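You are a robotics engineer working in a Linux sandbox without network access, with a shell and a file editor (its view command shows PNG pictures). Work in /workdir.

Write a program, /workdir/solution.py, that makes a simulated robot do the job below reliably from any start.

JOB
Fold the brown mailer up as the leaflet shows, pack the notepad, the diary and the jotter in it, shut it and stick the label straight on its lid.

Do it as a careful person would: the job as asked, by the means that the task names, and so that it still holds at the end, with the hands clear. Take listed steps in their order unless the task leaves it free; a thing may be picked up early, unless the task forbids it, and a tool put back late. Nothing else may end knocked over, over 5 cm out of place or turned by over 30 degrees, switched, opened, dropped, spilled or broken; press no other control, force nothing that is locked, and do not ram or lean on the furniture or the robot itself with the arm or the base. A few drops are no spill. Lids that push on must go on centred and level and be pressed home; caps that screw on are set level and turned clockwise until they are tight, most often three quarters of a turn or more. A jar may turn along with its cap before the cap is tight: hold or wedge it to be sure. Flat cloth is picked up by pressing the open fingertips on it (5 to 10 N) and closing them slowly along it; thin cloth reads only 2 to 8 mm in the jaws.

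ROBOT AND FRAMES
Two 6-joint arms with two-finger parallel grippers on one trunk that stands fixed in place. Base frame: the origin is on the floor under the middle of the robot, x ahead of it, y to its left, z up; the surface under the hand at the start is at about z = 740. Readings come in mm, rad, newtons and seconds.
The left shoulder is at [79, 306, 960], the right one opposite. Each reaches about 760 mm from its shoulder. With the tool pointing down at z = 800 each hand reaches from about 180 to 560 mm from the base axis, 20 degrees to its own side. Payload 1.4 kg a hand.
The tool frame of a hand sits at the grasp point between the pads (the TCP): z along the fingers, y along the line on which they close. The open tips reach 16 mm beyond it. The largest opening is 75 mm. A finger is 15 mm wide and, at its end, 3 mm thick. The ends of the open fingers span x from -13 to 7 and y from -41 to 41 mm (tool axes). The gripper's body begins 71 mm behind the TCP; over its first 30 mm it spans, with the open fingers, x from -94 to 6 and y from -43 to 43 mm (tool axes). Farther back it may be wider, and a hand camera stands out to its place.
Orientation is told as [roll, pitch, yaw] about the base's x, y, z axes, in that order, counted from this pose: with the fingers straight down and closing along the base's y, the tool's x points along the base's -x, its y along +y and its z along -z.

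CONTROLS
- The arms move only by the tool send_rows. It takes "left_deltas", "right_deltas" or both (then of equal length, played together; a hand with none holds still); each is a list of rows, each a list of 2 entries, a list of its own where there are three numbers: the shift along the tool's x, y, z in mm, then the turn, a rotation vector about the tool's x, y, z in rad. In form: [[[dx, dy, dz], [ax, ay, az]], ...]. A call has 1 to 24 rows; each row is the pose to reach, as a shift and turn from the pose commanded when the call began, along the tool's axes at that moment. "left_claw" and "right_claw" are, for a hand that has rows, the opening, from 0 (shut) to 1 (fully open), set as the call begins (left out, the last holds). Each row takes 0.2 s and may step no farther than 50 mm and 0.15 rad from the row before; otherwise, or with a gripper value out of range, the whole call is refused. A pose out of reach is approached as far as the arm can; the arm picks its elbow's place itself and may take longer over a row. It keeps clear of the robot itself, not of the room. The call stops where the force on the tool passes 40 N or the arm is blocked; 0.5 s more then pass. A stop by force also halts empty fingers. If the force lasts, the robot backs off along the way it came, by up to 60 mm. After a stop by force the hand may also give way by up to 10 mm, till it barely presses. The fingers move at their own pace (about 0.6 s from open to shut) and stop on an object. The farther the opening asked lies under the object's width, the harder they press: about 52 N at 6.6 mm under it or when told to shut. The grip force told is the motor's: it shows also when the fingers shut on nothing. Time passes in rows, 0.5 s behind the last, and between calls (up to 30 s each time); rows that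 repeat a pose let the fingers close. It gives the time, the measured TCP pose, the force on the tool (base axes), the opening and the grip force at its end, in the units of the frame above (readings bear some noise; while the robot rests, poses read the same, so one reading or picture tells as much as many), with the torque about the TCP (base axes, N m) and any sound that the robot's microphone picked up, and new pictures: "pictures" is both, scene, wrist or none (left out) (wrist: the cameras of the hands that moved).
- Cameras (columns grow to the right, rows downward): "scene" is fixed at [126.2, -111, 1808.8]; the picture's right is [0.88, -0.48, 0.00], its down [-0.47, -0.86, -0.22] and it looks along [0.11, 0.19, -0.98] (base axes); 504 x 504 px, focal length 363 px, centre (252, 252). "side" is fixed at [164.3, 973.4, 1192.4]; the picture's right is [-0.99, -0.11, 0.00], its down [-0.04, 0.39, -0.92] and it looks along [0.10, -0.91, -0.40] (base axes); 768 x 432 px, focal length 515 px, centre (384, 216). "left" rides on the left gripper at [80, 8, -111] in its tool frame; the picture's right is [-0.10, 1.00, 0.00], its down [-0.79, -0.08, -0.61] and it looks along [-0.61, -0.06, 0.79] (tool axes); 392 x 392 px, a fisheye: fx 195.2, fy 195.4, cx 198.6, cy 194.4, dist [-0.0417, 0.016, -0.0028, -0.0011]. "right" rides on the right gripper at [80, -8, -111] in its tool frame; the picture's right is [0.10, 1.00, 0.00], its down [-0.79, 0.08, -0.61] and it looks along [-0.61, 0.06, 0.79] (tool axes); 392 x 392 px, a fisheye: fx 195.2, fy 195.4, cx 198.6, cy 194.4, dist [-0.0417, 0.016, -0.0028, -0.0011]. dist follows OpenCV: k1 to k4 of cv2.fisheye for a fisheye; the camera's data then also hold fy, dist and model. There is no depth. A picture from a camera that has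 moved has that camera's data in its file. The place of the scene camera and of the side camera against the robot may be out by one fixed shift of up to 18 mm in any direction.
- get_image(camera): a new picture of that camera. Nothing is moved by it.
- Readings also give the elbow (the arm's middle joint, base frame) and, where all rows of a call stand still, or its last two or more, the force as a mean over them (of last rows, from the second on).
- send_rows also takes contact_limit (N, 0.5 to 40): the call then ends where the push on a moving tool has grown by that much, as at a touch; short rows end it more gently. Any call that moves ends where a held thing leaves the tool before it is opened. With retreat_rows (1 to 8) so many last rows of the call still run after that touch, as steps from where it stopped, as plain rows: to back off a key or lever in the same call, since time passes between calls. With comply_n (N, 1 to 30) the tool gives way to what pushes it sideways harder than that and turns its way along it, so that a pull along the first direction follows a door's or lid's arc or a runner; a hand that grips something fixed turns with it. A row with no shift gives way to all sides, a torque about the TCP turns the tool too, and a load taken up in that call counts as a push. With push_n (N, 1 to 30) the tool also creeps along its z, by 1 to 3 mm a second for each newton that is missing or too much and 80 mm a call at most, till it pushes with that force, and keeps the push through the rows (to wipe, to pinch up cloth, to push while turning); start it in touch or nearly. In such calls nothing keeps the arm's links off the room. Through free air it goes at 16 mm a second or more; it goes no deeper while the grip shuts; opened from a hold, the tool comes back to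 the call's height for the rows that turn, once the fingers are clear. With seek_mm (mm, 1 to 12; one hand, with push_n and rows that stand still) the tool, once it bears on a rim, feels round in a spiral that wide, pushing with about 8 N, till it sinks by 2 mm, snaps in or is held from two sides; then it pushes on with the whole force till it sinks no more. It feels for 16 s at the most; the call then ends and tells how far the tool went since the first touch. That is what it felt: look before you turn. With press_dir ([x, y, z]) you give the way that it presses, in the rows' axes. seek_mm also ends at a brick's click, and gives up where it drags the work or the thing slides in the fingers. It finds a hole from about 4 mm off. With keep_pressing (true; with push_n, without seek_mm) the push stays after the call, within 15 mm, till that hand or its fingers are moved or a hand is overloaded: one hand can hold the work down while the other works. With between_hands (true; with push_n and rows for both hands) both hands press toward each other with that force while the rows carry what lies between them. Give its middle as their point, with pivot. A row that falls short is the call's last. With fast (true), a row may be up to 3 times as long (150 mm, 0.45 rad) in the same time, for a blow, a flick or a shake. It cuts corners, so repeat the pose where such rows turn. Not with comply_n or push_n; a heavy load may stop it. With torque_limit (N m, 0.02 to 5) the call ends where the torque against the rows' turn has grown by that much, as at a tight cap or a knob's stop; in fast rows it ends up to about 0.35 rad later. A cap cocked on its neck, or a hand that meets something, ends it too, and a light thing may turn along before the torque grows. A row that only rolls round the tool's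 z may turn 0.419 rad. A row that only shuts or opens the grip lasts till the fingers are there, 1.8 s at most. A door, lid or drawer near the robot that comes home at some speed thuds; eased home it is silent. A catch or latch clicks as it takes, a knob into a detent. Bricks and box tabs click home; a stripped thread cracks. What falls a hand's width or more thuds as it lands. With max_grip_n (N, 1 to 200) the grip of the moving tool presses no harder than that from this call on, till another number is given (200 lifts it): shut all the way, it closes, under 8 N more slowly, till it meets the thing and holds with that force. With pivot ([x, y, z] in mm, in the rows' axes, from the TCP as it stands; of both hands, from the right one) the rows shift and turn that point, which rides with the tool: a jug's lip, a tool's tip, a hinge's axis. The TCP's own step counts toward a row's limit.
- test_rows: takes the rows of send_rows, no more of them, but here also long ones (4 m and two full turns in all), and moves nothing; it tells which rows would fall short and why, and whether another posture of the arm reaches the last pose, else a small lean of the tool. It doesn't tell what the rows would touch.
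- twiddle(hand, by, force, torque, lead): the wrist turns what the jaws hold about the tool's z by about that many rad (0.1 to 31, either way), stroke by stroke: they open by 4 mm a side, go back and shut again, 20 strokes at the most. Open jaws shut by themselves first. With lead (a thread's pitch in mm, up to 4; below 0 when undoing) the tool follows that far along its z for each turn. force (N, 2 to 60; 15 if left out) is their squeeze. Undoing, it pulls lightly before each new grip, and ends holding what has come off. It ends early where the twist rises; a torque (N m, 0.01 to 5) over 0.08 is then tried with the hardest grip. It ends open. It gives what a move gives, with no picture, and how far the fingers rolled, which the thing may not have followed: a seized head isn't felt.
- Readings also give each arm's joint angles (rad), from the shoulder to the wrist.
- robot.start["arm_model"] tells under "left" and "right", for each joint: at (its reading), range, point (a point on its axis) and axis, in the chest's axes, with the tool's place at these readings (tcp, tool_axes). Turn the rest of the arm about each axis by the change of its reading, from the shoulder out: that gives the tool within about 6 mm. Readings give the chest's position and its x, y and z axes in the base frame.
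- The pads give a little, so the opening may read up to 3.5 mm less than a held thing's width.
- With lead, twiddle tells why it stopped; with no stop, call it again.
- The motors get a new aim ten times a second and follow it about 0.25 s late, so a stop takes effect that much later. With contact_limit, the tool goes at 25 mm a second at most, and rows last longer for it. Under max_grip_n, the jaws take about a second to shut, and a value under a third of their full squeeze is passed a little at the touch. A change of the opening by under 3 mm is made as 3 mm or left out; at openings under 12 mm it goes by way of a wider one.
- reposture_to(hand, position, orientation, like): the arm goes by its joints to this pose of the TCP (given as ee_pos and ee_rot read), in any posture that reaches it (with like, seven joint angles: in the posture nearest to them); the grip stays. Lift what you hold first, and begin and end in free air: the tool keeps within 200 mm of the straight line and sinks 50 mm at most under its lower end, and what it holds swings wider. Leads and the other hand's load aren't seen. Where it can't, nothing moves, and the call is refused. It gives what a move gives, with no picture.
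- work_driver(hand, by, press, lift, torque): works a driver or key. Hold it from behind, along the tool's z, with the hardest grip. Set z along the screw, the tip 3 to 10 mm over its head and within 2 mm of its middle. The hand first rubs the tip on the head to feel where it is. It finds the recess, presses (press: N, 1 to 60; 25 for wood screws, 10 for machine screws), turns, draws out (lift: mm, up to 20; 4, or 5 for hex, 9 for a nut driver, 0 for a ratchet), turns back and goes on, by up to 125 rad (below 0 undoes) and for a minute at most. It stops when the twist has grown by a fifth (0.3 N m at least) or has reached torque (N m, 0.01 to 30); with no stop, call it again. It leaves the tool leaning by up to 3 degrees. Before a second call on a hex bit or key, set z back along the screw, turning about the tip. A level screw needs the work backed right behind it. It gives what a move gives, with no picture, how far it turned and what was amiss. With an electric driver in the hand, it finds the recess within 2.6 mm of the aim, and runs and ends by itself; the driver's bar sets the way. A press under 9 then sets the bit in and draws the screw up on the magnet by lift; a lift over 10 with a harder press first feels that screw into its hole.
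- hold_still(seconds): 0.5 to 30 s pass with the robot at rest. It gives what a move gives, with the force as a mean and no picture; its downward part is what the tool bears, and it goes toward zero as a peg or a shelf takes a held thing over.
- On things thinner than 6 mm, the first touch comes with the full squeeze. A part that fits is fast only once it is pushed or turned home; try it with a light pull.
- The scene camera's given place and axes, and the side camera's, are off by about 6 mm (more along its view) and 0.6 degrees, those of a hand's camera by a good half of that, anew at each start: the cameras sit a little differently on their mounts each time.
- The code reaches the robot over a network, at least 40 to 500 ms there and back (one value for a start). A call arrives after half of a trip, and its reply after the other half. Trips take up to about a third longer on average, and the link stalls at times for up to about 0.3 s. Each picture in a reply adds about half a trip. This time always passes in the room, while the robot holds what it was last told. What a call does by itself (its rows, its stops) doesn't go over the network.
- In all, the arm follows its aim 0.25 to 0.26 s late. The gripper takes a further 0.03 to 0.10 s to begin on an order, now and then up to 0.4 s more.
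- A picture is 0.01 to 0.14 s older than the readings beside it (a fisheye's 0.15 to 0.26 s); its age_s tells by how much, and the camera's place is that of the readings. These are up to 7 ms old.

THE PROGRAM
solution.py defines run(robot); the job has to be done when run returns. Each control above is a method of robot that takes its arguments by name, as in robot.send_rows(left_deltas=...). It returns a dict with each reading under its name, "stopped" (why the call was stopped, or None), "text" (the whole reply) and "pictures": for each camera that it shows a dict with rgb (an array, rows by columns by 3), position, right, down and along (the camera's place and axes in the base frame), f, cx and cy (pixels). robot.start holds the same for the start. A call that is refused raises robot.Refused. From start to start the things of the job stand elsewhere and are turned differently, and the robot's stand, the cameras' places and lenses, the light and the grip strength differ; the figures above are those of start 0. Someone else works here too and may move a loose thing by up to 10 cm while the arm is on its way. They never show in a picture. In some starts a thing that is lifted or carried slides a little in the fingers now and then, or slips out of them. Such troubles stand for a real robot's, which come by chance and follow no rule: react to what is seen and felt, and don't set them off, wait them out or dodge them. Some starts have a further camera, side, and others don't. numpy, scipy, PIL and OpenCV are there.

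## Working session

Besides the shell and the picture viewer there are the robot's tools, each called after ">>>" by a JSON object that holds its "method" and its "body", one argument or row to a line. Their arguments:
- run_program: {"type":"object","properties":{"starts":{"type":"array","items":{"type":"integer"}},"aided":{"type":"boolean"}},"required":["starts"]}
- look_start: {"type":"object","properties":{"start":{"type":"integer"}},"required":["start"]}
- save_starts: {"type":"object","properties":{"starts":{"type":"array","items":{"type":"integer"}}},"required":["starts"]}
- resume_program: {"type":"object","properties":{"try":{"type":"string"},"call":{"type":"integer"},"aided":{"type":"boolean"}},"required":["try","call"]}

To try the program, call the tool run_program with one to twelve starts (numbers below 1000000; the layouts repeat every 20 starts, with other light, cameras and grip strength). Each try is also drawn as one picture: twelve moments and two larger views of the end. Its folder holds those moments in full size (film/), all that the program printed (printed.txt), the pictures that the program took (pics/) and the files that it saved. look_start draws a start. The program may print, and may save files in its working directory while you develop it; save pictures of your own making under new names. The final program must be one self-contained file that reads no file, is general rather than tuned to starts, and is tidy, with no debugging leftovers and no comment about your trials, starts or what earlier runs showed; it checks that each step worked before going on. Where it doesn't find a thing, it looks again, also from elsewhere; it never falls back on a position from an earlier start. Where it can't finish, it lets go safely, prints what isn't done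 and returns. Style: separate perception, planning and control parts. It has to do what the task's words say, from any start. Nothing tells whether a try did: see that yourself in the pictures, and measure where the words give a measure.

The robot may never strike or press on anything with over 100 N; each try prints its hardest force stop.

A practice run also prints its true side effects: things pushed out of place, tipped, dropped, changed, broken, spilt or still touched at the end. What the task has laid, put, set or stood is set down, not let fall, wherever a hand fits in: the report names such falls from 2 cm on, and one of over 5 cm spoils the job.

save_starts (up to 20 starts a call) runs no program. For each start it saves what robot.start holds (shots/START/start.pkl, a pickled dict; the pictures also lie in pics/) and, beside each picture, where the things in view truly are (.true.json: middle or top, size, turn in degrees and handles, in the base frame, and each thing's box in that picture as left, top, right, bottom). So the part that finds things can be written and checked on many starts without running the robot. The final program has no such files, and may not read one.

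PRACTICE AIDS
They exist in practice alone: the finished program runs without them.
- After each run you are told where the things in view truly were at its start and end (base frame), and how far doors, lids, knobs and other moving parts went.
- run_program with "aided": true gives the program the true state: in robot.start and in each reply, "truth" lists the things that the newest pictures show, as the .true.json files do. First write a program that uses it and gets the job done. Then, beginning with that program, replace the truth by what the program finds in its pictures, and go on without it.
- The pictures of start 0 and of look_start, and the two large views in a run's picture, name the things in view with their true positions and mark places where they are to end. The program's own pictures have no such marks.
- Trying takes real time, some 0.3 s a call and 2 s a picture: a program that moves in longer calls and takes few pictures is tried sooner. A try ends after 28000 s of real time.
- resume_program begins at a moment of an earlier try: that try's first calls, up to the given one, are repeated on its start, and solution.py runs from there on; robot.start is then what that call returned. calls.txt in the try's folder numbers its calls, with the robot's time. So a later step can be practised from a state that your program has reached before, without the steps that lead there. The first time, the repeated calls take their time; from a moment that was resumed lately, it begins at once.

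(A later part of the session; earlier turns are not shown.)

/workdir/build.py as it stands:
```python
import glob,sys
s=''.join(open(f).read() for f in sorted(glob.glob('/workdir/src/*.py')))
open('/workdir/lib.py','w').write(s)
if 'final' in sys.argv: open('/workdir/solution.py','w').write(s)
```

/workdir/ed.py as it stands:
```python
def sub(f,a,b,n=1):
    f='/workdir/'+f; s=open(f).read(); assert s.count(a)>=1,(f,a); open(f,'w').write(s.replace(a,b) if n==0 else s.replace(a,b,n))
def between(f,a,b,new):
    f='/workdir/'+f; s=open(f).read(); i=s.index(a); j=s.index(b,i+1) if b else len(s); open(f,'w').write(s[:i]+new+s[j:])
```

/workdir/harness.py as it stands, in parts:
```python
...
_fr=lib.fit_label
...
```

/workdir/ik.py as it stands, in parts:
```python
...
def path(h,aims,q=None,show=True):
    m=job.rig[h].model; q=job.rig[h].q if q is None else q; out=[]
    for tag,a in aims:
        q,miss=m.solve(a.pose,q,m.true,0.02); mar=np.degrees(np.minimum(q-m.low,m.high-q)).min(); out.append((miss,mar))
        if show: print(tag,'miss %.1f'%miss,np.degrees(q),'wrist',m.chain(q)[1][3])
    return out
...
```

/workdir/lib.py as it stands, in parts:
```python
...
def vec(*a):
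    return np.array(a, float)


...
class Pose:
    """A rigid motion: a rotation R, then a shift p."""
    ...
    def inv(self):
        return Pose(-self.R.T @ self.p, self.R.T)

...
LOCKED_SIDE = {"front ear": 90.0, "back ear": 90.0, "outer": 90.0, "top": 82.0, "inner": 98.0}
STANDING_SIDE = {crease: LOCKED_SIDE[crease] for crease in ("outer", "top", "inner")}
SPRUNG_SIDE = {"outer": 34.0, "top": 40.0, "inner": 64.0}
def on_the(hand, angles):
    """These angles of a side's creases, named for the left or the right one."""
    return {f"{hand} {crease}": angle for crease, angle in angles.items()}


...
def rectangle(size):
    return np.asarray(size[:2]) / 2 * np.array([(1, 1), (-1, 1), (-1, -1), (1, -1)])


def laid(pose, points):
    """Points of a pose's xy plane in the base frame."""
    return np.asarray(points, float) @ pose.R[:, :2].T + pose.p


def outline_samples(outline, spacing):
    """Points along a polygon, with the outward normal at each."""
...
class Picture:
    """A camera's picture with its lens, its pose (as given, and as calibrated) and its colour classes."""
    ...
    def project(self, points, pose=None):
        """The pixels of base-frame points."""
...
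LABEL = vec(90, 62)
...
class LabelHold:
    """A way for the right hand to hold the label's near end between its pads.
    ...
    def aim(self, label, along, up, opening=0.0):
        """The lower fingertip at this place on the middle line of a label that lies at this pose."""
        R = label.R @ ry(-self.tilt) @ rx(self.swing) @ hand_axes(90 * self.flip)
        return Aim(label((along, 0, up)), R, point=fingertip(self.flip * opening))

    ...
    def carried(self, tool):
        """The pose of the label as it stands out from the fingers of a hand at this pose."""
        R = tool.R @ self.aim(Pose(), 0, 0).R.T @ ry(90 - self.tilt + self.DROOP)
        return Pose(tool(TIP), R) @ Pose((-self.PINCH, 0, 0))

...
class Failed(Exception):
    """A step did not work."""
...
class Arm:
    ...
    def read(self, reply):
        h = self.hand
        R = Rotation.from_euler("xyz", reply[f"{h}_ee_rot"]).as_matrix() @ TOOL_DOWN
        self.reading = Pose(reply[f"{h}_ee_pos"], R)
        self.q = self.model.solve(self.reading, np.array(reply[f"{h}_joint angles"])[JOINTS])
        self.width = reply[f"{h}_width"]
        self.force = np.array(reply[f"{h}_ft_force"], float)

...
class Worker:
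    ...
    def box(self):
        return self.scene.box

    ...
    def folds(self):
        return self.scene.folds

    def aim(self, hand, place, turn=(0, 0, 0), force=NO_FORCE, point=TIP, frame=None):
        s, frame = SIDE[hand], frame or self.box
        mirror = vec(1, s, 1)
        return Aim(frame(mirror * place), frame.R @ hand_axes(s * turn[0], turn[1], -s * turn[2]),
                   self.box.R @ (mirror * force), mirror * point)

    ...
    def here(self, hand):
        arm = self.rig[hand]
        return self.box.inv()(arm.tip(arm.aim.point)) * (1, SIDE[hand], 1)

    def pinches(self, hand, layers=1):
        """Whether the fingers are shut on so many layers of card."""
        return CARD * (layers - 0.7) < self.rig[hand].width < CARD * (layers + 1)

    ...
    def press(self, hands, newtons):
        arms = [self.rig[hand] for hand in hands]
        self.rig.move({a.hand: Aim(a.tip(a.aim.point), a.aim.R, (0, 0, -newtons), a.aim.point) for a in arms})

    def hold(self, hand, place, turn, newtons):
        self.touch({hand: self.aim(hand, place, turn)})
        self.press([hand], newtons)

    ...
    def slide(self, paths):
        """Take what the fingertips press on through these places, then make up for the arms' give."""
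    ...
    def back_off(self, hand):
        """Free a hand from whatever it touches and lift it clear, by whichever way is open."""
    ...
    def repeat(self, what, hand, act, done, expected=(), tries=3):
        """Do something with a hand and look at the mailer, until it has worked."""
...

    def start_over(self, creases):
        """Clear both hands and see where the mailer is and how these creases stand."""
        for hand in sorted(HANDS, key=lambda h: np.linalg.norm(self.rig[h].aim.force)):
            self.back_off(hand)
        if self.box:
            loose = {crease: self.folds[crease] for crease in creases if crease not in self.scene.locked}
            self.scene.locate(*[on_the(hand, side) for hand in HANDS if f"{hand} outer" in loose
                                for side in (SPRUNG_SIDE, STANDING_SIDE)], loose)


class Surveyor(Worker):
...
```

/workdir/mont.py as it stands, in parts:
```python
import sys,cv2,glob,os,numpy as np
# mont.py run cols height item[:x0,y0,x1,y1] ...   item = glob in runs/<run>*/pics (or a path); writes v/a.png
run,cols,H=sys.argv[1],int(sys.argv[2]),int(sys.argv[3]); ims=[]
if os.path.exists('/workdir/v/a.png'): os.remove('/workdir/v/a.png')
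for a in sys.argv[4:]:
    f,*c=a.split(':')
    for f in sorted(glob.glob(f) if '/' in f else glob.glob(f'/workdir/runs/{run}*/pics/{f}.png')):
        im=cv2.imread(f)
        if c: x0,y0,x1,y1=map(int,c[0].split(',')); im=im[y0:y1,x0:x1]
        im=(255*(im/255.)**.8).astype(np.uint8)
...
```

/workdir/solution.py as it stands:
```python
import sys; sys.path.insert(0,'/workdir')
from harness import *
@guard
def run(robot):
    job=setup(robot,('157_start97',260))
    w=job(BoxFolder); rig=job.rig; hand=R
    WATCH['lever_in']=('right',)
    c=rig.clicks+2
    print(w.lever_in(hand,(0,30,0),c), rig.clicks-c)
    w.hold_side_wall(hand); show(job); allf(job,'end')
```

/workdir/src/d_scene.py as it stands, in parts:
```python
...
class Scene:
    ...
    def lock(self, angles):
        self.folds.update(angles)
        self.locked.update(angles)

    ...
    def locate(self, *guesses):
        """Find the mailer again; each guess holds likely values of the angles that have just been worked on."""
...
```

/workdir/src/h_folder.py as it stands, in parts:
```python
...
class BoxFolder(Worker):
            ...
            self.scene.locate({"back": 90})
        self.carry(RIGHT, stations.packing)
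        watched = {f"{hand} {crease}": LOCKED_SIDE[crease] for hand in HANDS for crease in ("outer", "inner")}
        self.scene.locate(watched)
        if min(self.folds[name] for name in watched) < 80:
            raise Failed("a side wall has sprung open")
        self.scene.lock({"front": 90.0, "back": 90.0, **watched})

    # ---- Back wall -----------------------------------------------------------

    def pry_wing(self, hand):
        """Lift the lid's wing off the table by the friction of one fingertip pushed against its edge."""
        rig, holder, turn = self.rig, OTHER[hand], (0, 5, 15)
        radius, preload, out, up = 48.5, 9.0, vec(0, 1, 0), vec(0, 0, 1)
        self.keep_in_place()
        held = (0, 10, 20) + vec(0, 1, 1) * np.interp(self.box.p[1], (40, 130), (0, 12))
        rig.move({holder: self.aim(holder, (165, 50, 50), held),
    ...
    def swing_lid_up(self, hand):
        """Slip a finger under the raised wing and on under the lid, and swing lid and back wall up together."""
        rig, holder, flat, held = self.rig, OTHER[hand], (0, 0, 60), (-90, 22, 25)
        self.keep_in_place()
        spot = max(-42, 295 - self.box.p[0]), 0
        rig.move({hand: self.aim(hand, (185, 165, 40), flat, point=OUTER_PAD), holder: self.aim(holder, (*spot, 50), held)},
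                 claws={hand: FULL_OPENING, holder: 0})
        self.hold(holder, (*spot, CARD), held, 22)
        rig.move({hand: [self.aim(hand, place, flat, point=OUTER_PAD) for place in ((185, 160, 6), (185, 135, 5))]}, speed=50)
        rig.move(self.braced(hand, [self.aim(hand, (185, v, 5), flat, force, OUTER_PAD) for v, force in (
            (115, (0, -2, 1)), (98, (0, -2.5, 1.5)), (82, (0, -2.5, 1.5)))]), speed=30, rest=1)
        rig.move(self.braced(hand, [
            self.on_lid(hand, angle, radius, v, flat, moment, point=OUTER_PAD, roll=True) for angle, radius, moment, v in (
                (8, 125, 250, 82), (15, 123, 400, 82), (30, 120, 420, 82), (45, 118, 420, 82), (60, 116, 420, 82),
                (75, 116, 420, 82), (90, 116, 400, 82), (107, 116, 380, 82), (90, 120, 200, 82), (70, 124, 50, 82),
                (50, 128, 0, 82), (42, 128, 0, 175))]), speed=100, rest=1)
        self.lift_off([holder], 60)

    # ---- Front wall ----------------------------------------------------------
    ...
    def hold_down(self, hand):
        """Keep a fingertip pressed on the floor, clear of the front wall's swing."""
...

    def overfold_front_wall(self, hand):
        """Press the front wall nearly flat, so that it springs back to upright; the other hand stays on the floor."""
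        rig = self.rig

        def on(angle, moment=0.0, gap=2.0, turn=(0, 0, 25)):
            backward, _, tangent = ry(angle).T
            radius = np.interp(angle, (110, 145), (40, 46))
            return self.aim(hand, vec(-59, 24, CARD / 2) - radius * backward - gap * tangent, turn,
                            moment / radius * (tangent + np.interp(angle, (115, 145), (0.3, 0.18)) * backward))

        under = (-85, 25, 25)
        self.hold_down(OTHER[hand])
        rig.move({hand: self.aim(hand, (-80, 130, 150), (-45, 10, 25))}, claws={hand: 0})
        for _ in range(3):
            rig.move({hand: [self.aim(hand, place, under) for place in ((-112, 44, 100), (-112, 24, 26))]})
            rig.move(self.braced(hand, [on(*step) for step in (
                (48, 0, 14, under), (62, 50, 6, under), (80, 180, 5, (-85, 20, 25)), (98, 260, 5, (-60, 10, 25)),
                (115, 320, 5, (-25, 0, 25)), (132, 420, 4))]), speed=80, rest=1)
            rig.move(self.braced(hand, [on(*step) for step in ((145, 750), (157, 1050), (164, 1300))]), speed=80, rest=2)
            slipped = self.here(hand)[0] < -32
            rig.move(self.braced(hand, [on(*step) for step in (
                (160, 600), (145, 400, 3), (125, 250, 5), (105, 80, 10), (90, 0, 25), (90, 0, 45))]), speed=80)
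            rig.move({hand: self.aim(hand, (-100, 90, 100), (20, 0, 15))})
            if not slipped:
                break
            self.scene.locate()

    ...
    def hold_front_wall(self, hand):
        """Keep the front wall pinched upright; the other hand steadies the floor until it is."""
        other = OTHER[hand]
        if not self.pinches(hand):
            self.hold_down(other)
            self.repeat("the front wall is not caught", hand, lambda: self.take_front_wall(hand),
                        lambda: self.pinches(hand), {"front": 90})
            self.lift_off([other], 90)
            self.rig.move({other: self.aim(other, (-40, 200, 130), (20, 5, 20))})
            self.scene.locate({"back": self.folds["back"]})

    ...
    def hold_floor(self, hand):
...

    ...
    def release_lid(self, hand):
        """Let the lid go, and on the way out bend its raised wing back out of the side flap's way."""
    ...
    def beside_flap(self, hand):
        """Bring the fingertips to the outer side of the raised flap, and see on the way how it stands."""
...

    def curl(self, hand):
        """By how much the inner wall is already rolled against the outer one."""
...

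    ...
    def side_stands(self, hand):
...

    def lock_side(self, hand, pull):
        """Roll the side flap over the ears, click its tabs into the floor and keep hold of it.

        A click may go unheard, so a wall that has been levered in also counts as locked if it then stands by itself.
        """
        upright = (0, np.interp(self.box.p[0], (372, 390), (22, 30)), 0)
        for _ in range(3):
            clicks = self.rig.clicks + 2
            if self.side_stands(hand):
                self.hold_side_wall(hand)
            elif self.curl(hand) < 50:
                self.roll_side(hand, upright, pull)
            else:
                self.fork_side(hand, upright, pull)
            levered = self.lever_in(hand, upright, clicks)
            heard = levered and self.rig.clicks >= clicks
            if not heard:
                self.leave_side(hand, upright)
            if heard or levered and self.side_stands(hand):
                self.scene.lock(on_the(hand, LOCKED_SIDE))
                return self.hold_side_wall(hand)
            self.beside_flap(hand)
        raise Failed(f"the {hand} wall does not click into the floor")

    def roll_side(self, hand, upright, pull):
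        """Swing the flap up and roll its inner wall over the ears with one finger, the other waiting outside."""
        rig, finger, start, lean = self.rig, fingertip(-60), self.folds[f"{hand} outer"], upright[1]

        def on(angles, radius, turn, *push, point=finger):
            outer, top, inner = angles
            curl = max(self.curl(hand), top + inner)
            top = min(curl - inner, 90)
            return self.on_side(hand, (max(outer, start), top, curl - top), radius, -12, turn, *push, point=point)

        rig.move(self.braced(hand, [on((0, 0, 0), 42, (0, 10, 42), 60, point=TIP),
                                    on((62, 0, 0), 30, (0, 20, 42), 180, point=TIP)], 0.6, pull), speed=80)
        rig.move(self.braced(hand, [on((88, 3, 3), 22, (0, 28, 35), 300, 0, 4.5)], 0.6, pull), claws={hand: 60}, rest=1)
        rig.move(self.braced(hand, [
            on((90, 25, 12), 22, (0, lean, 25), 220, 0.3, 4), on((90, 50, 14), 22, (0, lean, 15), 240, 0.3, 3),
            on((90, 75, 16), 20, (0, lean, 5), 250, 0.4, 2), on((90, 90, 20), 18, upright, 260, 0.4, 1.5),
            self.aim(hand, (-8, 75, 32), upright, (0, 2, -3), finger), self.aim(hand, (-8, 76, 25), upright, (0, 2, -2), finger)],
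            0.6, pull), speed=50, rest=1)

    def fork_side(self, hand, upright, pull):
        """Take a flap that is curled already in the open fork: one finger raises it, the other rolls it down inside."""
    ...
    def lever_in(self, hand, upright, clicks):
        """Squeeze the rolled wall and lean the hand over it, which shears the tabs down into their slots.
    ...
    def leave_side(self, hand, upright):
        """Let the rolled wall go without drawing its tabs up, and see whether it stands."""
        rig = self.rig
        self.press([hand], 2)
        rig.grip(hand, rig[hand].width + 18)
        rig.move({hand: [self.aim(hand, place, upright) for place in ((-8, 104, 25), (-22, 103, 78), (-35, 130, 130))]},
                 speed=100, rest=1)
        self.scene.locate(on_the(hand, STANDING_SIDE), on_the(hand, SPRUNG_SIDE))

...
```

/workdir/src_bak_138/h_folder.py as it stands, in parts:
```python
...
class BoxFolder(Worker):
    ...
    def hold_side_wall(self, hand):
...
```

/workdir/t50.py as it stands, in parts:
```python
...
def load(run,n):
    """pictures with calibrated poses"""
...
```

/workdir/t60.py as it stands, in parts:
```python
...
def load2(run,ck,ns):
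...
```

```bash
cd /workdir && cat > /tmp/e.py <<'EOF'
import sys; sys.path.insert(0,'/workdir')
from ed import *
sub('src/h_folder.py','''    # ---- Back wall ---''','''    def start_over(self, creases):
        """A lid that is let go would push the box away by the hand, so the floor is held meanwhile."""
        if self.pinches(LEFT) and self.here(LEFT)[0] > 20:
            with suppress(Blocked):
                self.back_off(RIGHT)
                self.hold_floor(RIGHT)
                self.release_lid(LEFT)
        super().start_over(creases)

    # ---- Back wall ---''')
sub('src/h_folder.py','''            self.hold_down(other)
            self.repeat("the front wall is not caught"''','''            self.hold_down(other)
            if self.box.p[0] < 345:
                self.shove(other, vec(375 - self.box.p[0], 0, 0))
            self.repeat("the front wall is not caught"''')
sub('src/h_folder.py','''    def overfold_front_wall(''','''    def shove(self, hand, shift):
        """Slide the box by the fingertip that holds it down."""
        self.press([hand], 6)
        self.slide({hand: [self.rig[hand].aim.place + shift]})
        self.press([hand], 18)
        self.scene.box = Pose(shift) @ self.box
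        self.scene.locate()

    def overfold_front_wall(''')
between('src/h_folder.py','    def lock_side(','    def roll_side(','''    def lock_side(self, hand, pull):
        """Roll the side flap over the ears, click its tabs into the floor and keep hold of it.

        A click may go unheard, so a wall that has been levered in also counts as locked if it then stands by itself.
        """
        upright = (0, np.interp(self.box.p[0], (372, 390), (22, 30)), 0)
        for _ in range(3):
            clicks, before = self.rig.clicks + 2, on_the(hand, {crease: self.folds[f"{hand} {crease}"] for crease in LOCKED_SIDE})
            try:
                if self.side_stands(hand):
                    self.hold_side_wall(hand)
                elif self.curl(hand) < 50:
                    self.roll_side(hand, upright, pull)
                else:
                    self.fork_side(hand, upright, pull)
                levered = self.lever_in(hand, upright, clicks)
                heard = levered and self.rig.clicks >= clicks
                if not heard:
                    self.leave_side(hand, upright)
            except Blocked:
                levered = heard = False
                self.back_off(hand)
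            if not heard:
                self.scene.locate(on_the(hand, STANDING_SIDE), on_the(hand, SPRUNG_SIDE), before)
            if heard or levered and self.side_stands(hand):
                self.scene.lock(on_the(hand, LOCKED_SIDE))
                return self.hold_side_wall(hand)
            self.beside_flap(hand)
        raise Failed(f"the {hand} wall does not click into the floor")

''')
sub('src/h_folder.py','''        """Let the rolled wall go without drawing its tabs up, and see whether it stands."""''','''        """Let the rolled wall go without drawing its tabs up."""''')
sub('src/h_folder.py','''                 speed=100, rest=1)
        self.scene.locate(on_the(hand, STANDING_SIDE), on_the(hand, SPRUNG_SIDE))
''','''                 speed=100, rest=1)
''')
EOF
python3 /tmp/e.py; python3 build.py; grep -n "LOCKED_SIDE =\|STANDING_SIDE =\|SPRUNG_SIDE =\|def on_the" -A2 src/*.py | head -20; sed -n '/^class Scene/,$p' src/d_scene.py; cat src/k_label.py
```

```text
src/a_geometry.py:150:LOCKED_SIDE = {"front ear": 90.0, "back ear": 90.0, "outer": 90.0, "top": 82.0, "inner": 98.0}
src/a_geometry.py:151:STANDING_SIDE = {crease: LOCKED_SIDE[crease] for crease in ("outer", "top", "inner")}
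src/a_geometry.py:152:SPRUNG_SIDE = {"outer": 34.0, "top": 40.0, "inner": 64.0}
src/a_geometry.py-153-
src/a_geometry.py-154-
src/a_geometry.py:155:def on_the(hand, angles):
src/a_geometry.py-156-    """These angles of a side's creases, named for the left or the right one."""
src/a_geometry.py-157-    return {f"{hand} {crease}": angle for crease, angle in angles.items()}
class Scene:
    """What is known of the things on the table, kept up to date from the cameras."""

    def __init__(self, rig):
        self.rig = rig
        self.calibration = self.box = self.label = self.table = None
        self.folds = dict.fromkeys([*CREASES, "tilt"], 0.0)
        self.books, self.locked = {}, set()
        self.packed, self.labelled = 0, False

    @property
    def feeder(self):
        """The pose of the feeder's middle."""
        return self.label @ Pose((FEEDER_OFFSET, 0, -FEEDER[2] / 2))

    def lock(self, angles):
        self.folds.update(angles)
        self.locked.update(angles)

    def look(self, *cameras):
        pictures = [self.rig.picture(camera) for camera in cameras]
        for picture in pictures:
            if self.calibration:
                picture.pose = self.calibration.camera(picture)
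            if self.table:
                picture.evidence[~self.table.backdrop(picture)] *= 0.1
        return pictures

    def locate(self, *guesses):
        """Find the mailer again; each guess holds likely values of the angles that have just been worked on."""
        pictures = self.look("scene", *HANDS)
        play = [0.5] + [1.5 + 0.1 * np.linalg.norm(self.rig[hand].aim.force) for hand in HANDS]
        changed = list(dict.fromkeys(name for guess in guesses for name in guess))
        guesses = [{**self.folds, **guess} for guess in guesses or [{}]]

        def fits(box):
            return [track(pictures, play, box, folds, changed, 24, self.locked) for folds in guesses]

        found = fits(self.box)
        if max(fit[2] for fit in found) < 0.3:
            found += fits(track(pictures, play, self.box, guesses[-1], (), 110, self.locked)[0])
        self.box, self.folds, _ = max(found, key=lambda fit: fit[2])
        if self.folds["tilt"] < 4:
            self.folds["tilt"] = 0.0


class Labeller(Worker):
    """Takes the label off its feeder with the right hand and sticks it on the lid."""

    VIEWS = (((60, 30, 140), (80, 0, 20)), ((100, 0, 150), (0, -10, 25)), ((75, 55, 140), (80, 5, 35)),
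             ((100, 40, 150), (20, 0, 40)), ((85, 85, 140), (80, 8, 50)))
    HOLDING_TURNS = ((-30, 0, 35), (10, -10, 35), (45, -10, 35), (80, 0, 35), (45, -25, 25), (-30, 15, 45))

    def stick(self):
        if not self.scene.labelled:
            hold = self.prepare()
            try:
                self.take(hold)
                place = self.align(hold)
            except Blocked:
                self.put_back(hold)
                raise
            self.scene.labelled = True
            self.lay(hold, place)
        self.dab()
        self.inspect()

    def prepare(self):
        """Gives a hold in which the label can be both taken and laid, sliding the mailer where that needs it."""
        rig, scene = self.rig, self.scene
        for _ in range(4):
            self.step_aside(LEFT)
            self.sight()
            holds = [hold for hold in label_holds(rig[RIGHT].model, scene) if rig.can_follow(RIGHT, hold.taking(scene.label))]
            for hold in holds:
                if self.can_lay(hold, self.box):
                    return hold
            for station, hold in product(label_stations(scene), holds):
                if all(self.can_lay(hold, station @ Pose((du, 0, 0), rz(turn))) for du, turn in ((-6, -4), (6, 4))):
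                    self.drag([station], (0, 85, LABEL_PLACE.p[2]))
                    break
        raise Failed("the label is out of reach")

    def can_lay(self, hold, box):
        """Whether the right hand can lay the label so, with its wrist out of the left hand's room."""
        aims, feeder = hold.laying(box), Block(self.scene.feeder, FEEDER)
        return (box.yaw + hold.swing > -22 and feasible(self.rig[RIGHT].model, aims, 14, [feeder])
                and self.rig.can_follow(RIGHT, aims))

    def left_way(self, ways):
        """The first of these lists of aims that the left hand can follow beside the right one."""
        for aims in ways:
            if feasible(self.rig[LEFT].model, aims, 0) and self.rig.can_follow(LEFT, aims):
                return aims
        raise Blocked("the left hand has no room beside the right")

    def sight(self):
        """Find the label again, from close above it."""
        scene = self.scene
        for _ in range(4):
            pictures = self.look_at(RIGHT, scene.label.p)
            found, drop = fit_label(pictures[0], find_label(pictures) or scene.label, on_feeder=True)
            moved = np.linalg.norm(found.p - scene.label.p) > 20
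            scene.label = found
            if drop > 0.6 and not moved:
                return
        raise Failed("the label is not found")

    def take(self, hold):
        """Bring one finger under the label's overhanging end and close on it while rising."""
        rig, label = self.rig, self.scene.label
        self.travel(RIGHT, hold.aim(label, -60, 40, 40), claws={RIGHT: 40})
        rig.move({RIGHT: hold.aim(label, -54, -16, 40)}, speed=100)
        rig.move({RIGHT: hold.aim(label, hold.PINCH, -16, 40)}, speed=60, rest=1)
        rig.move({RIGHT: hold.aim(label, hold.PINCH + 1, -4, 16)}, claws={RIGHT: 16}, rest=2, max_grip_n=30)
        rig.move({RIGHT: hold.aim(label, hold.PINCH, 3)}, claws={RIGHT: 0}, rest=4)
        rig.move({RIGHT: [hold.aim(label, -33, 22), hold.aim(label, -40, hold.landing[1] + 15)]}, speed=60)

    def put_back(self, hold):
        """After a failed try: open the fingers where the label was taken, in case that they hold it."""
        rig, label = self.rig, self.scene.label
        self.back_off(LEFT)
        if rig[RIGHT].width < 3:
            self.travel(RIGHT, hold.over(label, 20))
            rig.move({RIGHT: hold.descent(label)}, speed=40)
            rig.move({RIGHT: [hold.aim(label, -31, -6, 24), hold.aim(label, -58, -6, 24)]}, claws={RIGHT: 24}, speed=30)
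        self.back_off(RIGHT)

    def align(self, hold):
        """Look at the label over the lid; gives the pose to lay it at, allowing for how it sits in the fingers."""
        self.travel(RIGHT, hold.over(self.box @ LABEL_PLACE, 33))
        self.travel(LEFT, self.aim(LEFT, (70, 150, 160), (45, 0, 35)), claws={LEFT: 0})
        self.travel(LEFT, *self.left_way([self.aim(LEFT, *view)] for view in self.VIEWS))
        self.scene.locate()
        meant = hold.carried(self.rig[RIGHT].pose)
        seen, drop = fit_label(*self.scene.look(LEFT), meant)
        if drop < 0.5:
            raise Blocked("the label is not in the fingers")
        return self.box @ LABEL_PLACE @ seen.inv() @ meant

    def lay(self, hold, place):
        """Lower the label onto the lid, far end first, and let it go while the left hand holds it down."""
        rig, spot = self.rig, LABEL_PLACE((20, 0, 0))
        with suppress(Blocked):
            rig.move({RIGHT: hold.over(place, 12)}, speed=80, rest=1)
            rig.move({RIGHT: hold.descent(place)}, speed=40, rest=1)
        with suppress(Blocked):
            above, down = self.left_way([self.aim(LEFT, spot + (0, 0, z), turn) for z in (45, 0)] for turn in self.HOLDING_TURNS)
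            self.travel(LEFT, above)
            self.touch({LEFT: down})
            self.press([LEFT], 8)
        rig.move({RIGHT: hold.aim(place, -33, 6, 14)}, claws={RIGHT: 14}, rest=2)
        rig.move({RIGHT: [hold.aim(place, -45, 6, 14), hold.aim(place, -70, 10, 14)]}, speed=30, rest=1)
        rig.move({RIGHT: hold.aim(place, -60, 80, 14)})
        self.lift_off([LEFT], 45)

    def dab(self):
        """Press the label down from end to end."""
        for hand in HANDS:
            self.step_aside(hand)
        spots = [self.box(LABEL_PLACE((u, 0, 0))) for u in (0, -18, -36, 36)]
        R = plan_press(self.rig[LEFT].model, LEFT, spots)
        if R is None:
            raise Failed("the label is out of reach")
        self.travel(LEFT, Aim(spots[0] + (0, 0, 50), R), claws={LEFT: 0})
        for spot in spots:
            self.touch({LEFT: Aim(spot, R)})
            self.press([LEFT], 6)
            self.lift_off([LEFT], 15)
        self.lift_off([LEFT], 90)

    def inspect(self):
        self.scene.locate({"lid": 90})
        meant = self.box @ LABEL_PLACE
        seen, drop = fit_label(*self.scene.look(LEFT), meant)
        if drop < 0.4 or abs(seen.yaw - meant.yaw) > 6:
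            raise Failed("the label is not seen to lie straight on the lid")
```

```bash
cd /workdir && cat > /tmp/e.py <<'EOF'
import sys; sys.path.insert(0,'/workdir')
from ed import *
sub('src/h_folder.py','''            clicks, before = self.rig.clicks + 2, on_the(hand, {crease: self.folds[f"{hand} {crease}"] for crease in LOCKED_SIDE})
''','''            clicks, before = self.rig.clicks + 2, {crease: self.folds[crease] for crease in on_the(hand, SPRUNG_SIDE)}
''')
sub('src/h_folder.py','''self.scene.locate(on_the(hand, STANDING_SIDE), on_the(hand, SPRUNG_SIDE), before)''','''self.scene.locate(before, on_the(hand, STANDING_SIDE), on_the(hand, SPRUNG_SIDE))''')
EOF
python3 /tmp/e.py; python3 build.py; sed -n '/^def find_label/,/^class FreeTable/p' src/d_scene.py; sed -n '/^class LabelHold/,$p' src/e_planning.py; sed -n '/== 11/,$p' runs/157_start98/log.txt | cut -c1-200 | head -30; grep -h "rect align\|rect inspect" runs/157_start*/log.txt | cut -c1-100
```

```text
def find_label(pictures):
    """The label's pose on its black feeder, x pointing away from the overhanging end; None if not seen."""
    step, half = 3.0, 40
    grid = table_grid(step, (60, 820), (-720, 20), TABLE_Z + FEEDER[2])
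    weights = [steepness(p, grid) ** 4 * p.inside(p.project(grid)) for p in pictures]
    evidence = sum(w * p.at(paleness(p), grid) for p, w in zip(pictures, weights)) / (sum(weights) + 0.02)
    cells = np.stack(np.meshgrid(*[np.arange(-half, half + 1) * step] * 2, indexing="ij"), -1)
    best = (0.0, None)
    for yaw in np.arange(-60, 60.1, 3.0):
        local = cells @ rz(yaw)[:2, :2]
        paper = (np.abs(local) < LABEL / 2).all(-1)
        black = (np.abs(local - (FEEDER_OFFSET, 0)) < FEEDER[:2] / 2).all(-1) & ~paper
        light, dark = (cv2.matchTemplate(evidence.astype(np.float32), (m / m.sum()).astype(np.float32), cv2.TM_CCORR)
                       for m in (paper, black))
        score = np.sqrt(light.clip(0) * (-dark).clip(0))
        i, j = np.unravel_index(score.argmax(), score.shape)
        if score[i, j] > best[0]:
            best = (score[i, j], Pose(grid[i + half, j + half], rz(yaw)))
    return best[1] if best[0] > 0.2 else None


def fit_label(picture, pose, on_feeder=False):
    """The label's pose in this pose's plane at which the paleness drops most sharply at its rim, and that drop.

    Off its feeder, what is dark at the rim is a finger that hides it.
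    """
    points, normals = outline_samples(rectangle(LABEL), 2.0)
    unprinted = cv2.morphologyEx(paleness(picture).astype(np.float32), cv2.MORPH_CLOSE, np.ones((7, 7), np.uint8))
    fingers = ((unprinted < -0.3) & (not on_feeder)).astype(np.float32)

    def drop(x, band, unknown=0.5):
        rings = laid(pose @ nudge(x), points + band * vec(-1, -0.5, 0.5, 1)[:, None, None] * normals)
        steps, hidden = vec(0.5, 0.5, -0.5, -0.5) @ picture.at(unprinted, rings), picture.at(fingers, rings).max(0)
        return np.mean(steps + hidden * (unknown - steps)) - np.sum((x[2:5] / 30) ** 2)

    x = max((vec(a, b, 0, 0, 0, yaw) for a, b, yaw in product(range(-16, 17, 8), repeat=3)), key=lambda y: drop(y, 8.0))
    for band in (8.0, 8.0, 4.0, 4.0, 2.0, 2.0):
        simplex = x + np.vstack([np.zeros(6), np.eye(6) * band / 2])
        x = minimize(lambda y: -drop(y, band), x, method="Nelder-Mead",
                     options={"initial_simplex": simplex, "xatol": 0.05, "fatol": 1e-4}).x
    return pose @ Pose((x[0], x[1], 0), rz(x[5])), drop(x, 4.0, 0.0)


class FreeTable:
class LabelHold:
    """A way for the right hand to hold the label's near end between its pads.

    The pads' plane is tilted from the vertical; within it the fingers are swung sideways, either finger below.
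    """

    PINCH = -31.0           # where the fingertips are, along the label from its middle
    DROOP = 6.5             # how much the label sags from the pads' plane

    def __init__(self, tilt, swing, flip):
        self.tilt, self.swing, self.flip = tilt, swing, flip
        length, slope = LABEL[0] / 2 - self.PINCH, np.radians(90 - tilt)
        self.landing = vec(LABEL[0] / 2 - length * np.cos(slope), 3 + length * np.sin(slope))

    def aim(self, label, along, up, opening=0.0):
        """The lower fingertip at this place on the middle line of a label that lies at this pose."""
        R = label.R @ ry(-self.tilt) @ rx(self.swing) @ hand_axes(90 * self.flip)
        return Aim(label((along, 0, up)), R, point=fingertip(self.flip * opening))

    def over(self, label, height):
        """The label's far end this high over where it is to land."""
        return self.aim(label, *self.landing + (0, height))

    def descent(self, label):
        return [self.aim(label, *place) for place in np.linspace(self.landing, (self.PINCH - 2, 7), 4)]

    def carried(self, tool):
        """The pose of the label as it stands out from the fingers of a hand at this pose."""
        R = tool.R @ self.aim(Pose(), 0, 0).R.T @ ry(90 - self.tilt + self.DROOP)
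        return Pose(tool(TIP), R) @ Pose((-self.PINCH, 0, 0))

    def taking(self, label):
        return [self.aim(label, *place, 40) for place in ((-62, 40), (-58, -16), (self.PINCH, -16), (-42, 75))]

    def laying(self, box):
        label = box @ LABEL_PLACE
        return [self.over(label, 33), *self.descent(label), self.aim(label, -72, 10, 14), self.aim(label, -62, 80, 14)]


def label_holds(model, scene):
    """The holds in which the label can be taken from its feeder, the flattest and straightest first."""
    feeder = Block(scene.feeder, FEEDER)
    holds = [LabelHold(*way) for way in product((50, 42, 35), (-45, -30, -15, 0, 15, 30, 45, 52, 58), (1, -1))]
    for hold in sorted(holds, key=lambda hold: abs(hold.swing) - 2 * hold.tilt):
        aims = hold.taking(scene.label)
        if feeder.distance(aims[2].pose(hand_points(40))[2:]).min() > -3 and feasible(model, aims, 40):
            yield hold


def label_stations(scene):
    """Where the shut mailer may be slid to be labelled, the nearest first."""
    box, feeder = scene.box, footprint(scene.feeder, FEEDER)
    moves = [on_table(x, box.p[1] + dy, yaw) for x in (360, 395, 430) for dy in (0, 50, 100, -50, -100)
             for yaw in (0, 15, 30, 45, -20)]
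    moves.sort(key=lambda pose: np.dot(box.gap(pose), (1, 300)))
    return [pose for pose in moves if clearance([patch(-62, 62, -110, 110)], sweep(box, pose)[1:], feeder) > 20]
== 11 stick @448
  [454] rect sight (-2.2,-2.5,0.2) drop 1.48 ('true', array([ 1., -2.,  0.]))
   hold 42 -15 1 station [338. -10.] 0 label [ 602. -321.] 30
   left way 0
  [492] loc align (339,-10,0)   THINKS Lw=90 Rw=90 
  [493] rect align (-1.3,-1.4,-1.3) drop 0.43 ('true', array([-3., -1.,  0.]))
   BLOCKED the label is not in the fingers align/stick
   [496] travel/put_back: right hand out of reach, approached as far as the arm can: row 3 (row 3: the arm would meet the other arm; short by 16.0 mm and 0.035 rad)
   BLOCKED the right hand falls short travel/put_back
Trying again: the right hand falls short.
   [497] back_off/start_over: left hand out of reach, approached as far as the arm can: row 1 (row 1: the arm would meet the other arm; short by 8.0 mm and 0.017 rad)
   BLOCKED the left hand falls short back_off/start_over
  [504] loc start_over (338,-10,0)   THINKS Rw=90 
   [506] travel/step_aside: left hand out of reach, approached as far as the arm can: row 2 (row 2: the arm would meet the other arm; short by 18.0 mm and 0.087 rad)
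   BLOCKED the left hand falls short travel/step_aside
Trying again: the left hand falls short.
  [514] loc start_over (338,-10,0)   THINKS Rw=90 
   [515] travel/step_aside: left hand out of reach, approached as far as the arm can: row 2 (row 2: the arm would meet the other arm; short by 22.0 mm and 0.122 rad)
   BLOCKED the left hand falls short travel/step_aside
EXC Blocked the left hand falls short [('pl', 139), ('prepare', 2394), ('step_aside', 1530), ('travel', 1527)]
 [515] at exc l [48 109 243] e[4 -21  4] F[5 -3 2] w0 | r [6 -65 213] e[-2 1 -1] F[1 -1 -2] w0
  [519] exc (339,-10,0)    
END
  [450] rect align (-1.7,1.7,-0.4) drop 0.80 ('true', array([0., 2., 1.]))
  [485] rect inspect (-4.6,2.4,0.7) drop 0.95 ('true', array([-6.,  0., -1.]))
  [493] rect align (-4.6,2.6,0.5) drop 0.92 ('true', array([-3.,  3., -0.]))
  [528] rect inspect (0.3,0.1,-0.2) drop 1.00 ('true', array([-1., -1., -1.]))
  [489] rect align (-3.2,-3.9,-0.7) drop 0.65 ('true', array([-2., -2.,  3.]))
  [524] rect inspect (-1.7,3.7,-0.6) drop 1.00 ('true', array([-2.,  2., -1.]))
  [500] rect align (8.7,1.7,0.5) drop 0.81 ('true', array([2., 1., 3.]))
  [535] rect inspect (-7.3,1.1,-0.6) drop 1.00 ('true', array([-10.,  -1.,  -1.]))
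  [467] rect align (-8.3,3.1,0.1) drop 0.85 ('true', array([-5.,  3.,  0.]))
  [502] rect inspect (2.2,-0.0,0.8) drop 0.92 ('true', array([ 1., -1., -1.]))
  [504] rect align (-5.3,-2.9,-0.5) drop 0.82 ('true', array([-7., -1.,  2.]))
  [539] rect inspect (-1.6,0.8,1.0) drop 0.98 ('true', array([-4.,  0., -1.]))
  [484] rect align (-2.1,1.9,1.1) drop 0.87 ('true', array([-0.,  3., -1.]))
  [519] rect inspect (2.0,-0.6,-1.0) drop 1.00 ('true', array([ 0., -1., -1.]))
  [455] rect align (-9.0,-0.5,-0.0) drop 0.85 ('true', array([-6.,  0.,  1.]))
  [491] rect inspect (3.0,0.1,0.8) drop 0.90 ('true', array([ 1., -1., -1.]))
  [476] rect align (-3.4,1.0,0.0) drop 0.90 ('true', array([-1.,  1., -0.]))
  [511] rect inspect (1.5,-0.6,0.4) drop 0.99 ('true', array([ 1., -2., -1.]))
  [493] rect align (-1.3,-1.4,-1.3) drop 0.43 ('true', array([-3., -1.,  0.]))
  [489] rect align (2.3,-1.4,-1.3) drop 0.82 ('true', array([ 4., -2.,  1.]))
  [524] rect inspect (-0.4,-0.1,0.6) drop 0.99 ('true', array([-4., -1., -1.]))
```

```bash
cd /workdir && for s in 98 87 103 80 90 91; do n=$(grep "rect align" runs/157_start$s/log.txt | head -1 | sed 's/.*\[\([0-9]*\)\] rect.*/\1/'); echo -n "runs/157_start$s/pics/p${n}_left.png:60,60,340,340 "; done > /tmp/items; python3 mont.py 157 3 440 $(cat /tmp/items); cat /tmp/items
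```

```text
runs/157_start98/pics/p493_left.png:60,60,340,340 runs/157_start87/pics/p500_left.png:60,60,340,340 runs/157_start103/pics/p450_left.png:60,60,340,340 runs/157_start80/pics/p489_left.png:60,60,340,340 runs/157_start90/pics/p467_left.png:60,60,340,340 runs/157_start91/pics/p504_left.png:60,60,340,340 
```

View /workdir/v/a.png

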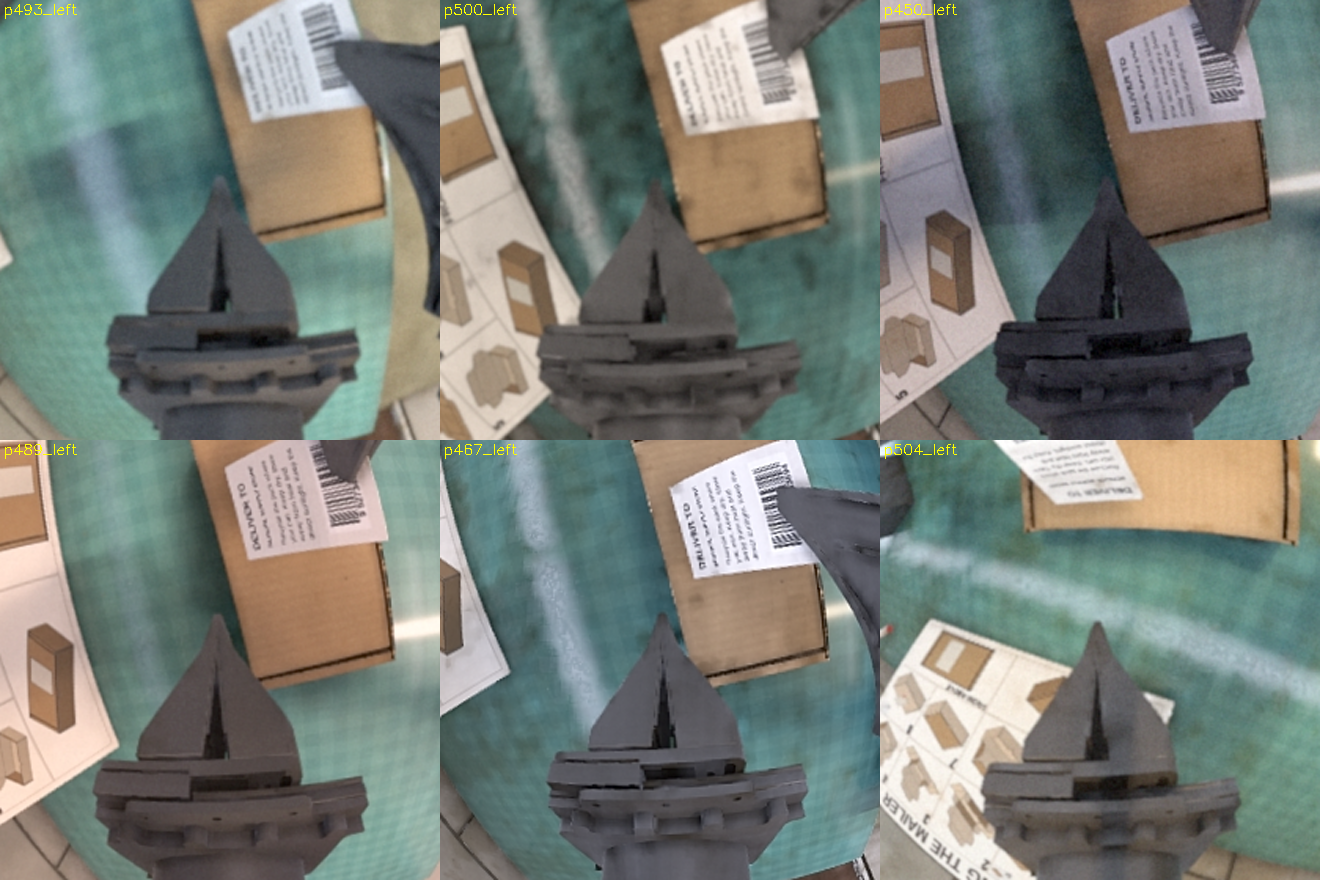

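```bash
cd /workdir && grep -n "def paleness" -A10 src/*.py; cat t60.py | head -30; cat > t73.py <<'EOF'
import sys,re,pickle,glob; sys.path.insert(0,'/workdir')
import harness
from harness import *
from t60 import load2
for s in (98,87,103,80,90,91,92,93,95,99,106):
    run=f'157_start{s}'; log=open(f'runs/{run}/log.txt').read()
    n=int(re.search(r'\[(\d+)\] rect align',log)[1])
    cks=sorted(int(f.split('/')[-1][:-4]) for f in glob.glob(f'runs/{run}/ck/*.pkl'))
    ck=min(c for c in cks if c>=n)
    job,P=load2(run,ck,[n])[:2]
    m=re.search(r'hold (\S+) (\S+) (\S+) station',log); hold=LabelHold(int(m[1]),int(m[2]),int(m[3]))
    meant=hold.carried(job.rig[R].pose); p=P[0]
    seen,drop=harness._fr(p,meant)
    # paint the label out with the lid's colour
    import copy
    pic=pickle.load(open(f'runs/{run}/pics/p{n}_left.pkl','rb'))['pic']; rgb=pic['rgb'].copy()
    pts=p.project(laid(seen,outline_samples(rectangle(LABEL+16),2.0)[0])); mask=np.zeros(rgb.shape[:2],np.uint8); cv2.fillConvexPoly(mask,cv2.convexHull(pts.astype(np.int32)),1)
    lid=p.project(job.scene.box((0,60,62))[None]).astype(int)[0]; rgb[mask>0]=rgb[lid[1]-2:lid[1]+3,lid[0]-2:lid[0]+3].mean((0,1))
    q=Picture('left',dict(pic,rgb=rgb),job.rig.gains['left']); q.pose=p.pose
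    e=meant.inv()@seen
    print(s,round(drop,2),e.p[:2].round(1),round(harness._fr(q,meant)[1],2), m.groups())
EOF
python3 t73.py 2>&1 | tail -14
```

```text
src/d_scene.py:209:def paleness(picture):
src/d_scene.py-210-    """From -1 for black to 1 for white paper, and 0 for coloured things."""
src/d_scene.py-211-    usual = np.median(picture.light[picture.table]) if picture.table.any() else 100.0
src/d_scene.py-212-    grey = np.hypot(picture.warm, picture.yellow) < np.where(picture.light > usual, 0.17, 0.45)
src/d_scene.py-213-    return np.clip((picture.light / usual - 1.1) * 2.2, -1, 1) * (grey & ~picture.table)
src/d_scene.py-214-
src/d_scene.py-215-
src/d_scene.py-216-def find_label(pictures):
src/d_scene.py-217-    """The label's pose on its black feeder, x pointing away from the overhanging end; None if not seen."""
src/d_scene.py-218-    step, half = 3.0, 40
src/d_scene.py-219-    grid = table_grid(step, (60, 820), (-720, 20), TABLE_Z + FEEDER[2])
import pickle,glob,cv2,numpy as np,sys
from harness import *
def load2(run,ck,ns):
    d=glob.glob(f'runs/{run}*')[0]; job=pickle.load(open(f'{d}/ck/{ck}.pkl','rb'))[1]; out=[]
    for k in ns:
        fs=glob.glob(f'{d}/pics/p{k:03d}_*.pkl')
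        if not fs: continue
        f=fs[0]; c=f.split('_')[-1][:-4]; D=pickle.load(open(f,'rb'))
        p=Picture(c,D['pic'],job.rig.gains[c]); p.pose=job.scene.calibration.camera(p); p.rgb0=D['pic']['rgb']; p.truth=D['truth']; p.n=k; out.append(p)
    return job,out
if __name__=='__main__':
    job,P=load2('142_start46',45,range(1,50))
    print([(p.n,p.name) for p in P]); print(job.rig.gains)
    P=[p for p in P if p.name!='right' and p.n>34][:6]
    grid=table_grid(1,(460,630),(255,425),TABLE_Z+16); ims=[]
    for p in P:
        a=np.dstack([p.at(p.rgb0[...,c].astype(np.float32),grid) for c in (2,1,0)])
        b=255*np.dstack([p.at(m.astype(np.float32),grid) for m in (p.table,cover(p,'jotter'),p.card)])
        ims.append(np.vstack([a,b]))
        c=grid[70:100,70:100]; print(p.n,p.name,[round(float(np.median(p.at(l,c))),2) for l in (p.warm,p.yellow,p.light)],[round(float(np.median(p.at(l,grid[:20]))),2) for l in (p.warm,p.yellow,p.light)])
    cv2.imwrite('v/a.png',np.hstack(ims))
98 0.43 [-1.3 -1.4] 0.05 ('42', '-15', '1')
87 0.81 [8.7 1.7] -0.0 ('50', '30', '-1')
103 0.8 [-1.7  1.7] -0.0 ('50', '52', '-1')
80 0.65 [-3.2 -3.9] 0.01 ('50', '45', '-1')
90 0.85 [-8.3  3.1] 0.01 ('50', '-15', '1')
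91 0.82 [-5.3 -2.9] -0.0 ('42', '15', '-1')
92 0.87 [-2.1  1.9] 0.02 ('50', '-15', '1')
93 0.85 [-9.  -0.5] -0.0 ('35', '0', '1')
95 0.9 [-3.4  1. ] -0.0 ('50', '0', '1')
99 0.82 [ 2.3 -1.4] -0.0 ('50', '45', '-1')
106 0.92 [-4.6  2.6] -0.0 ('50', '0', '1')
```

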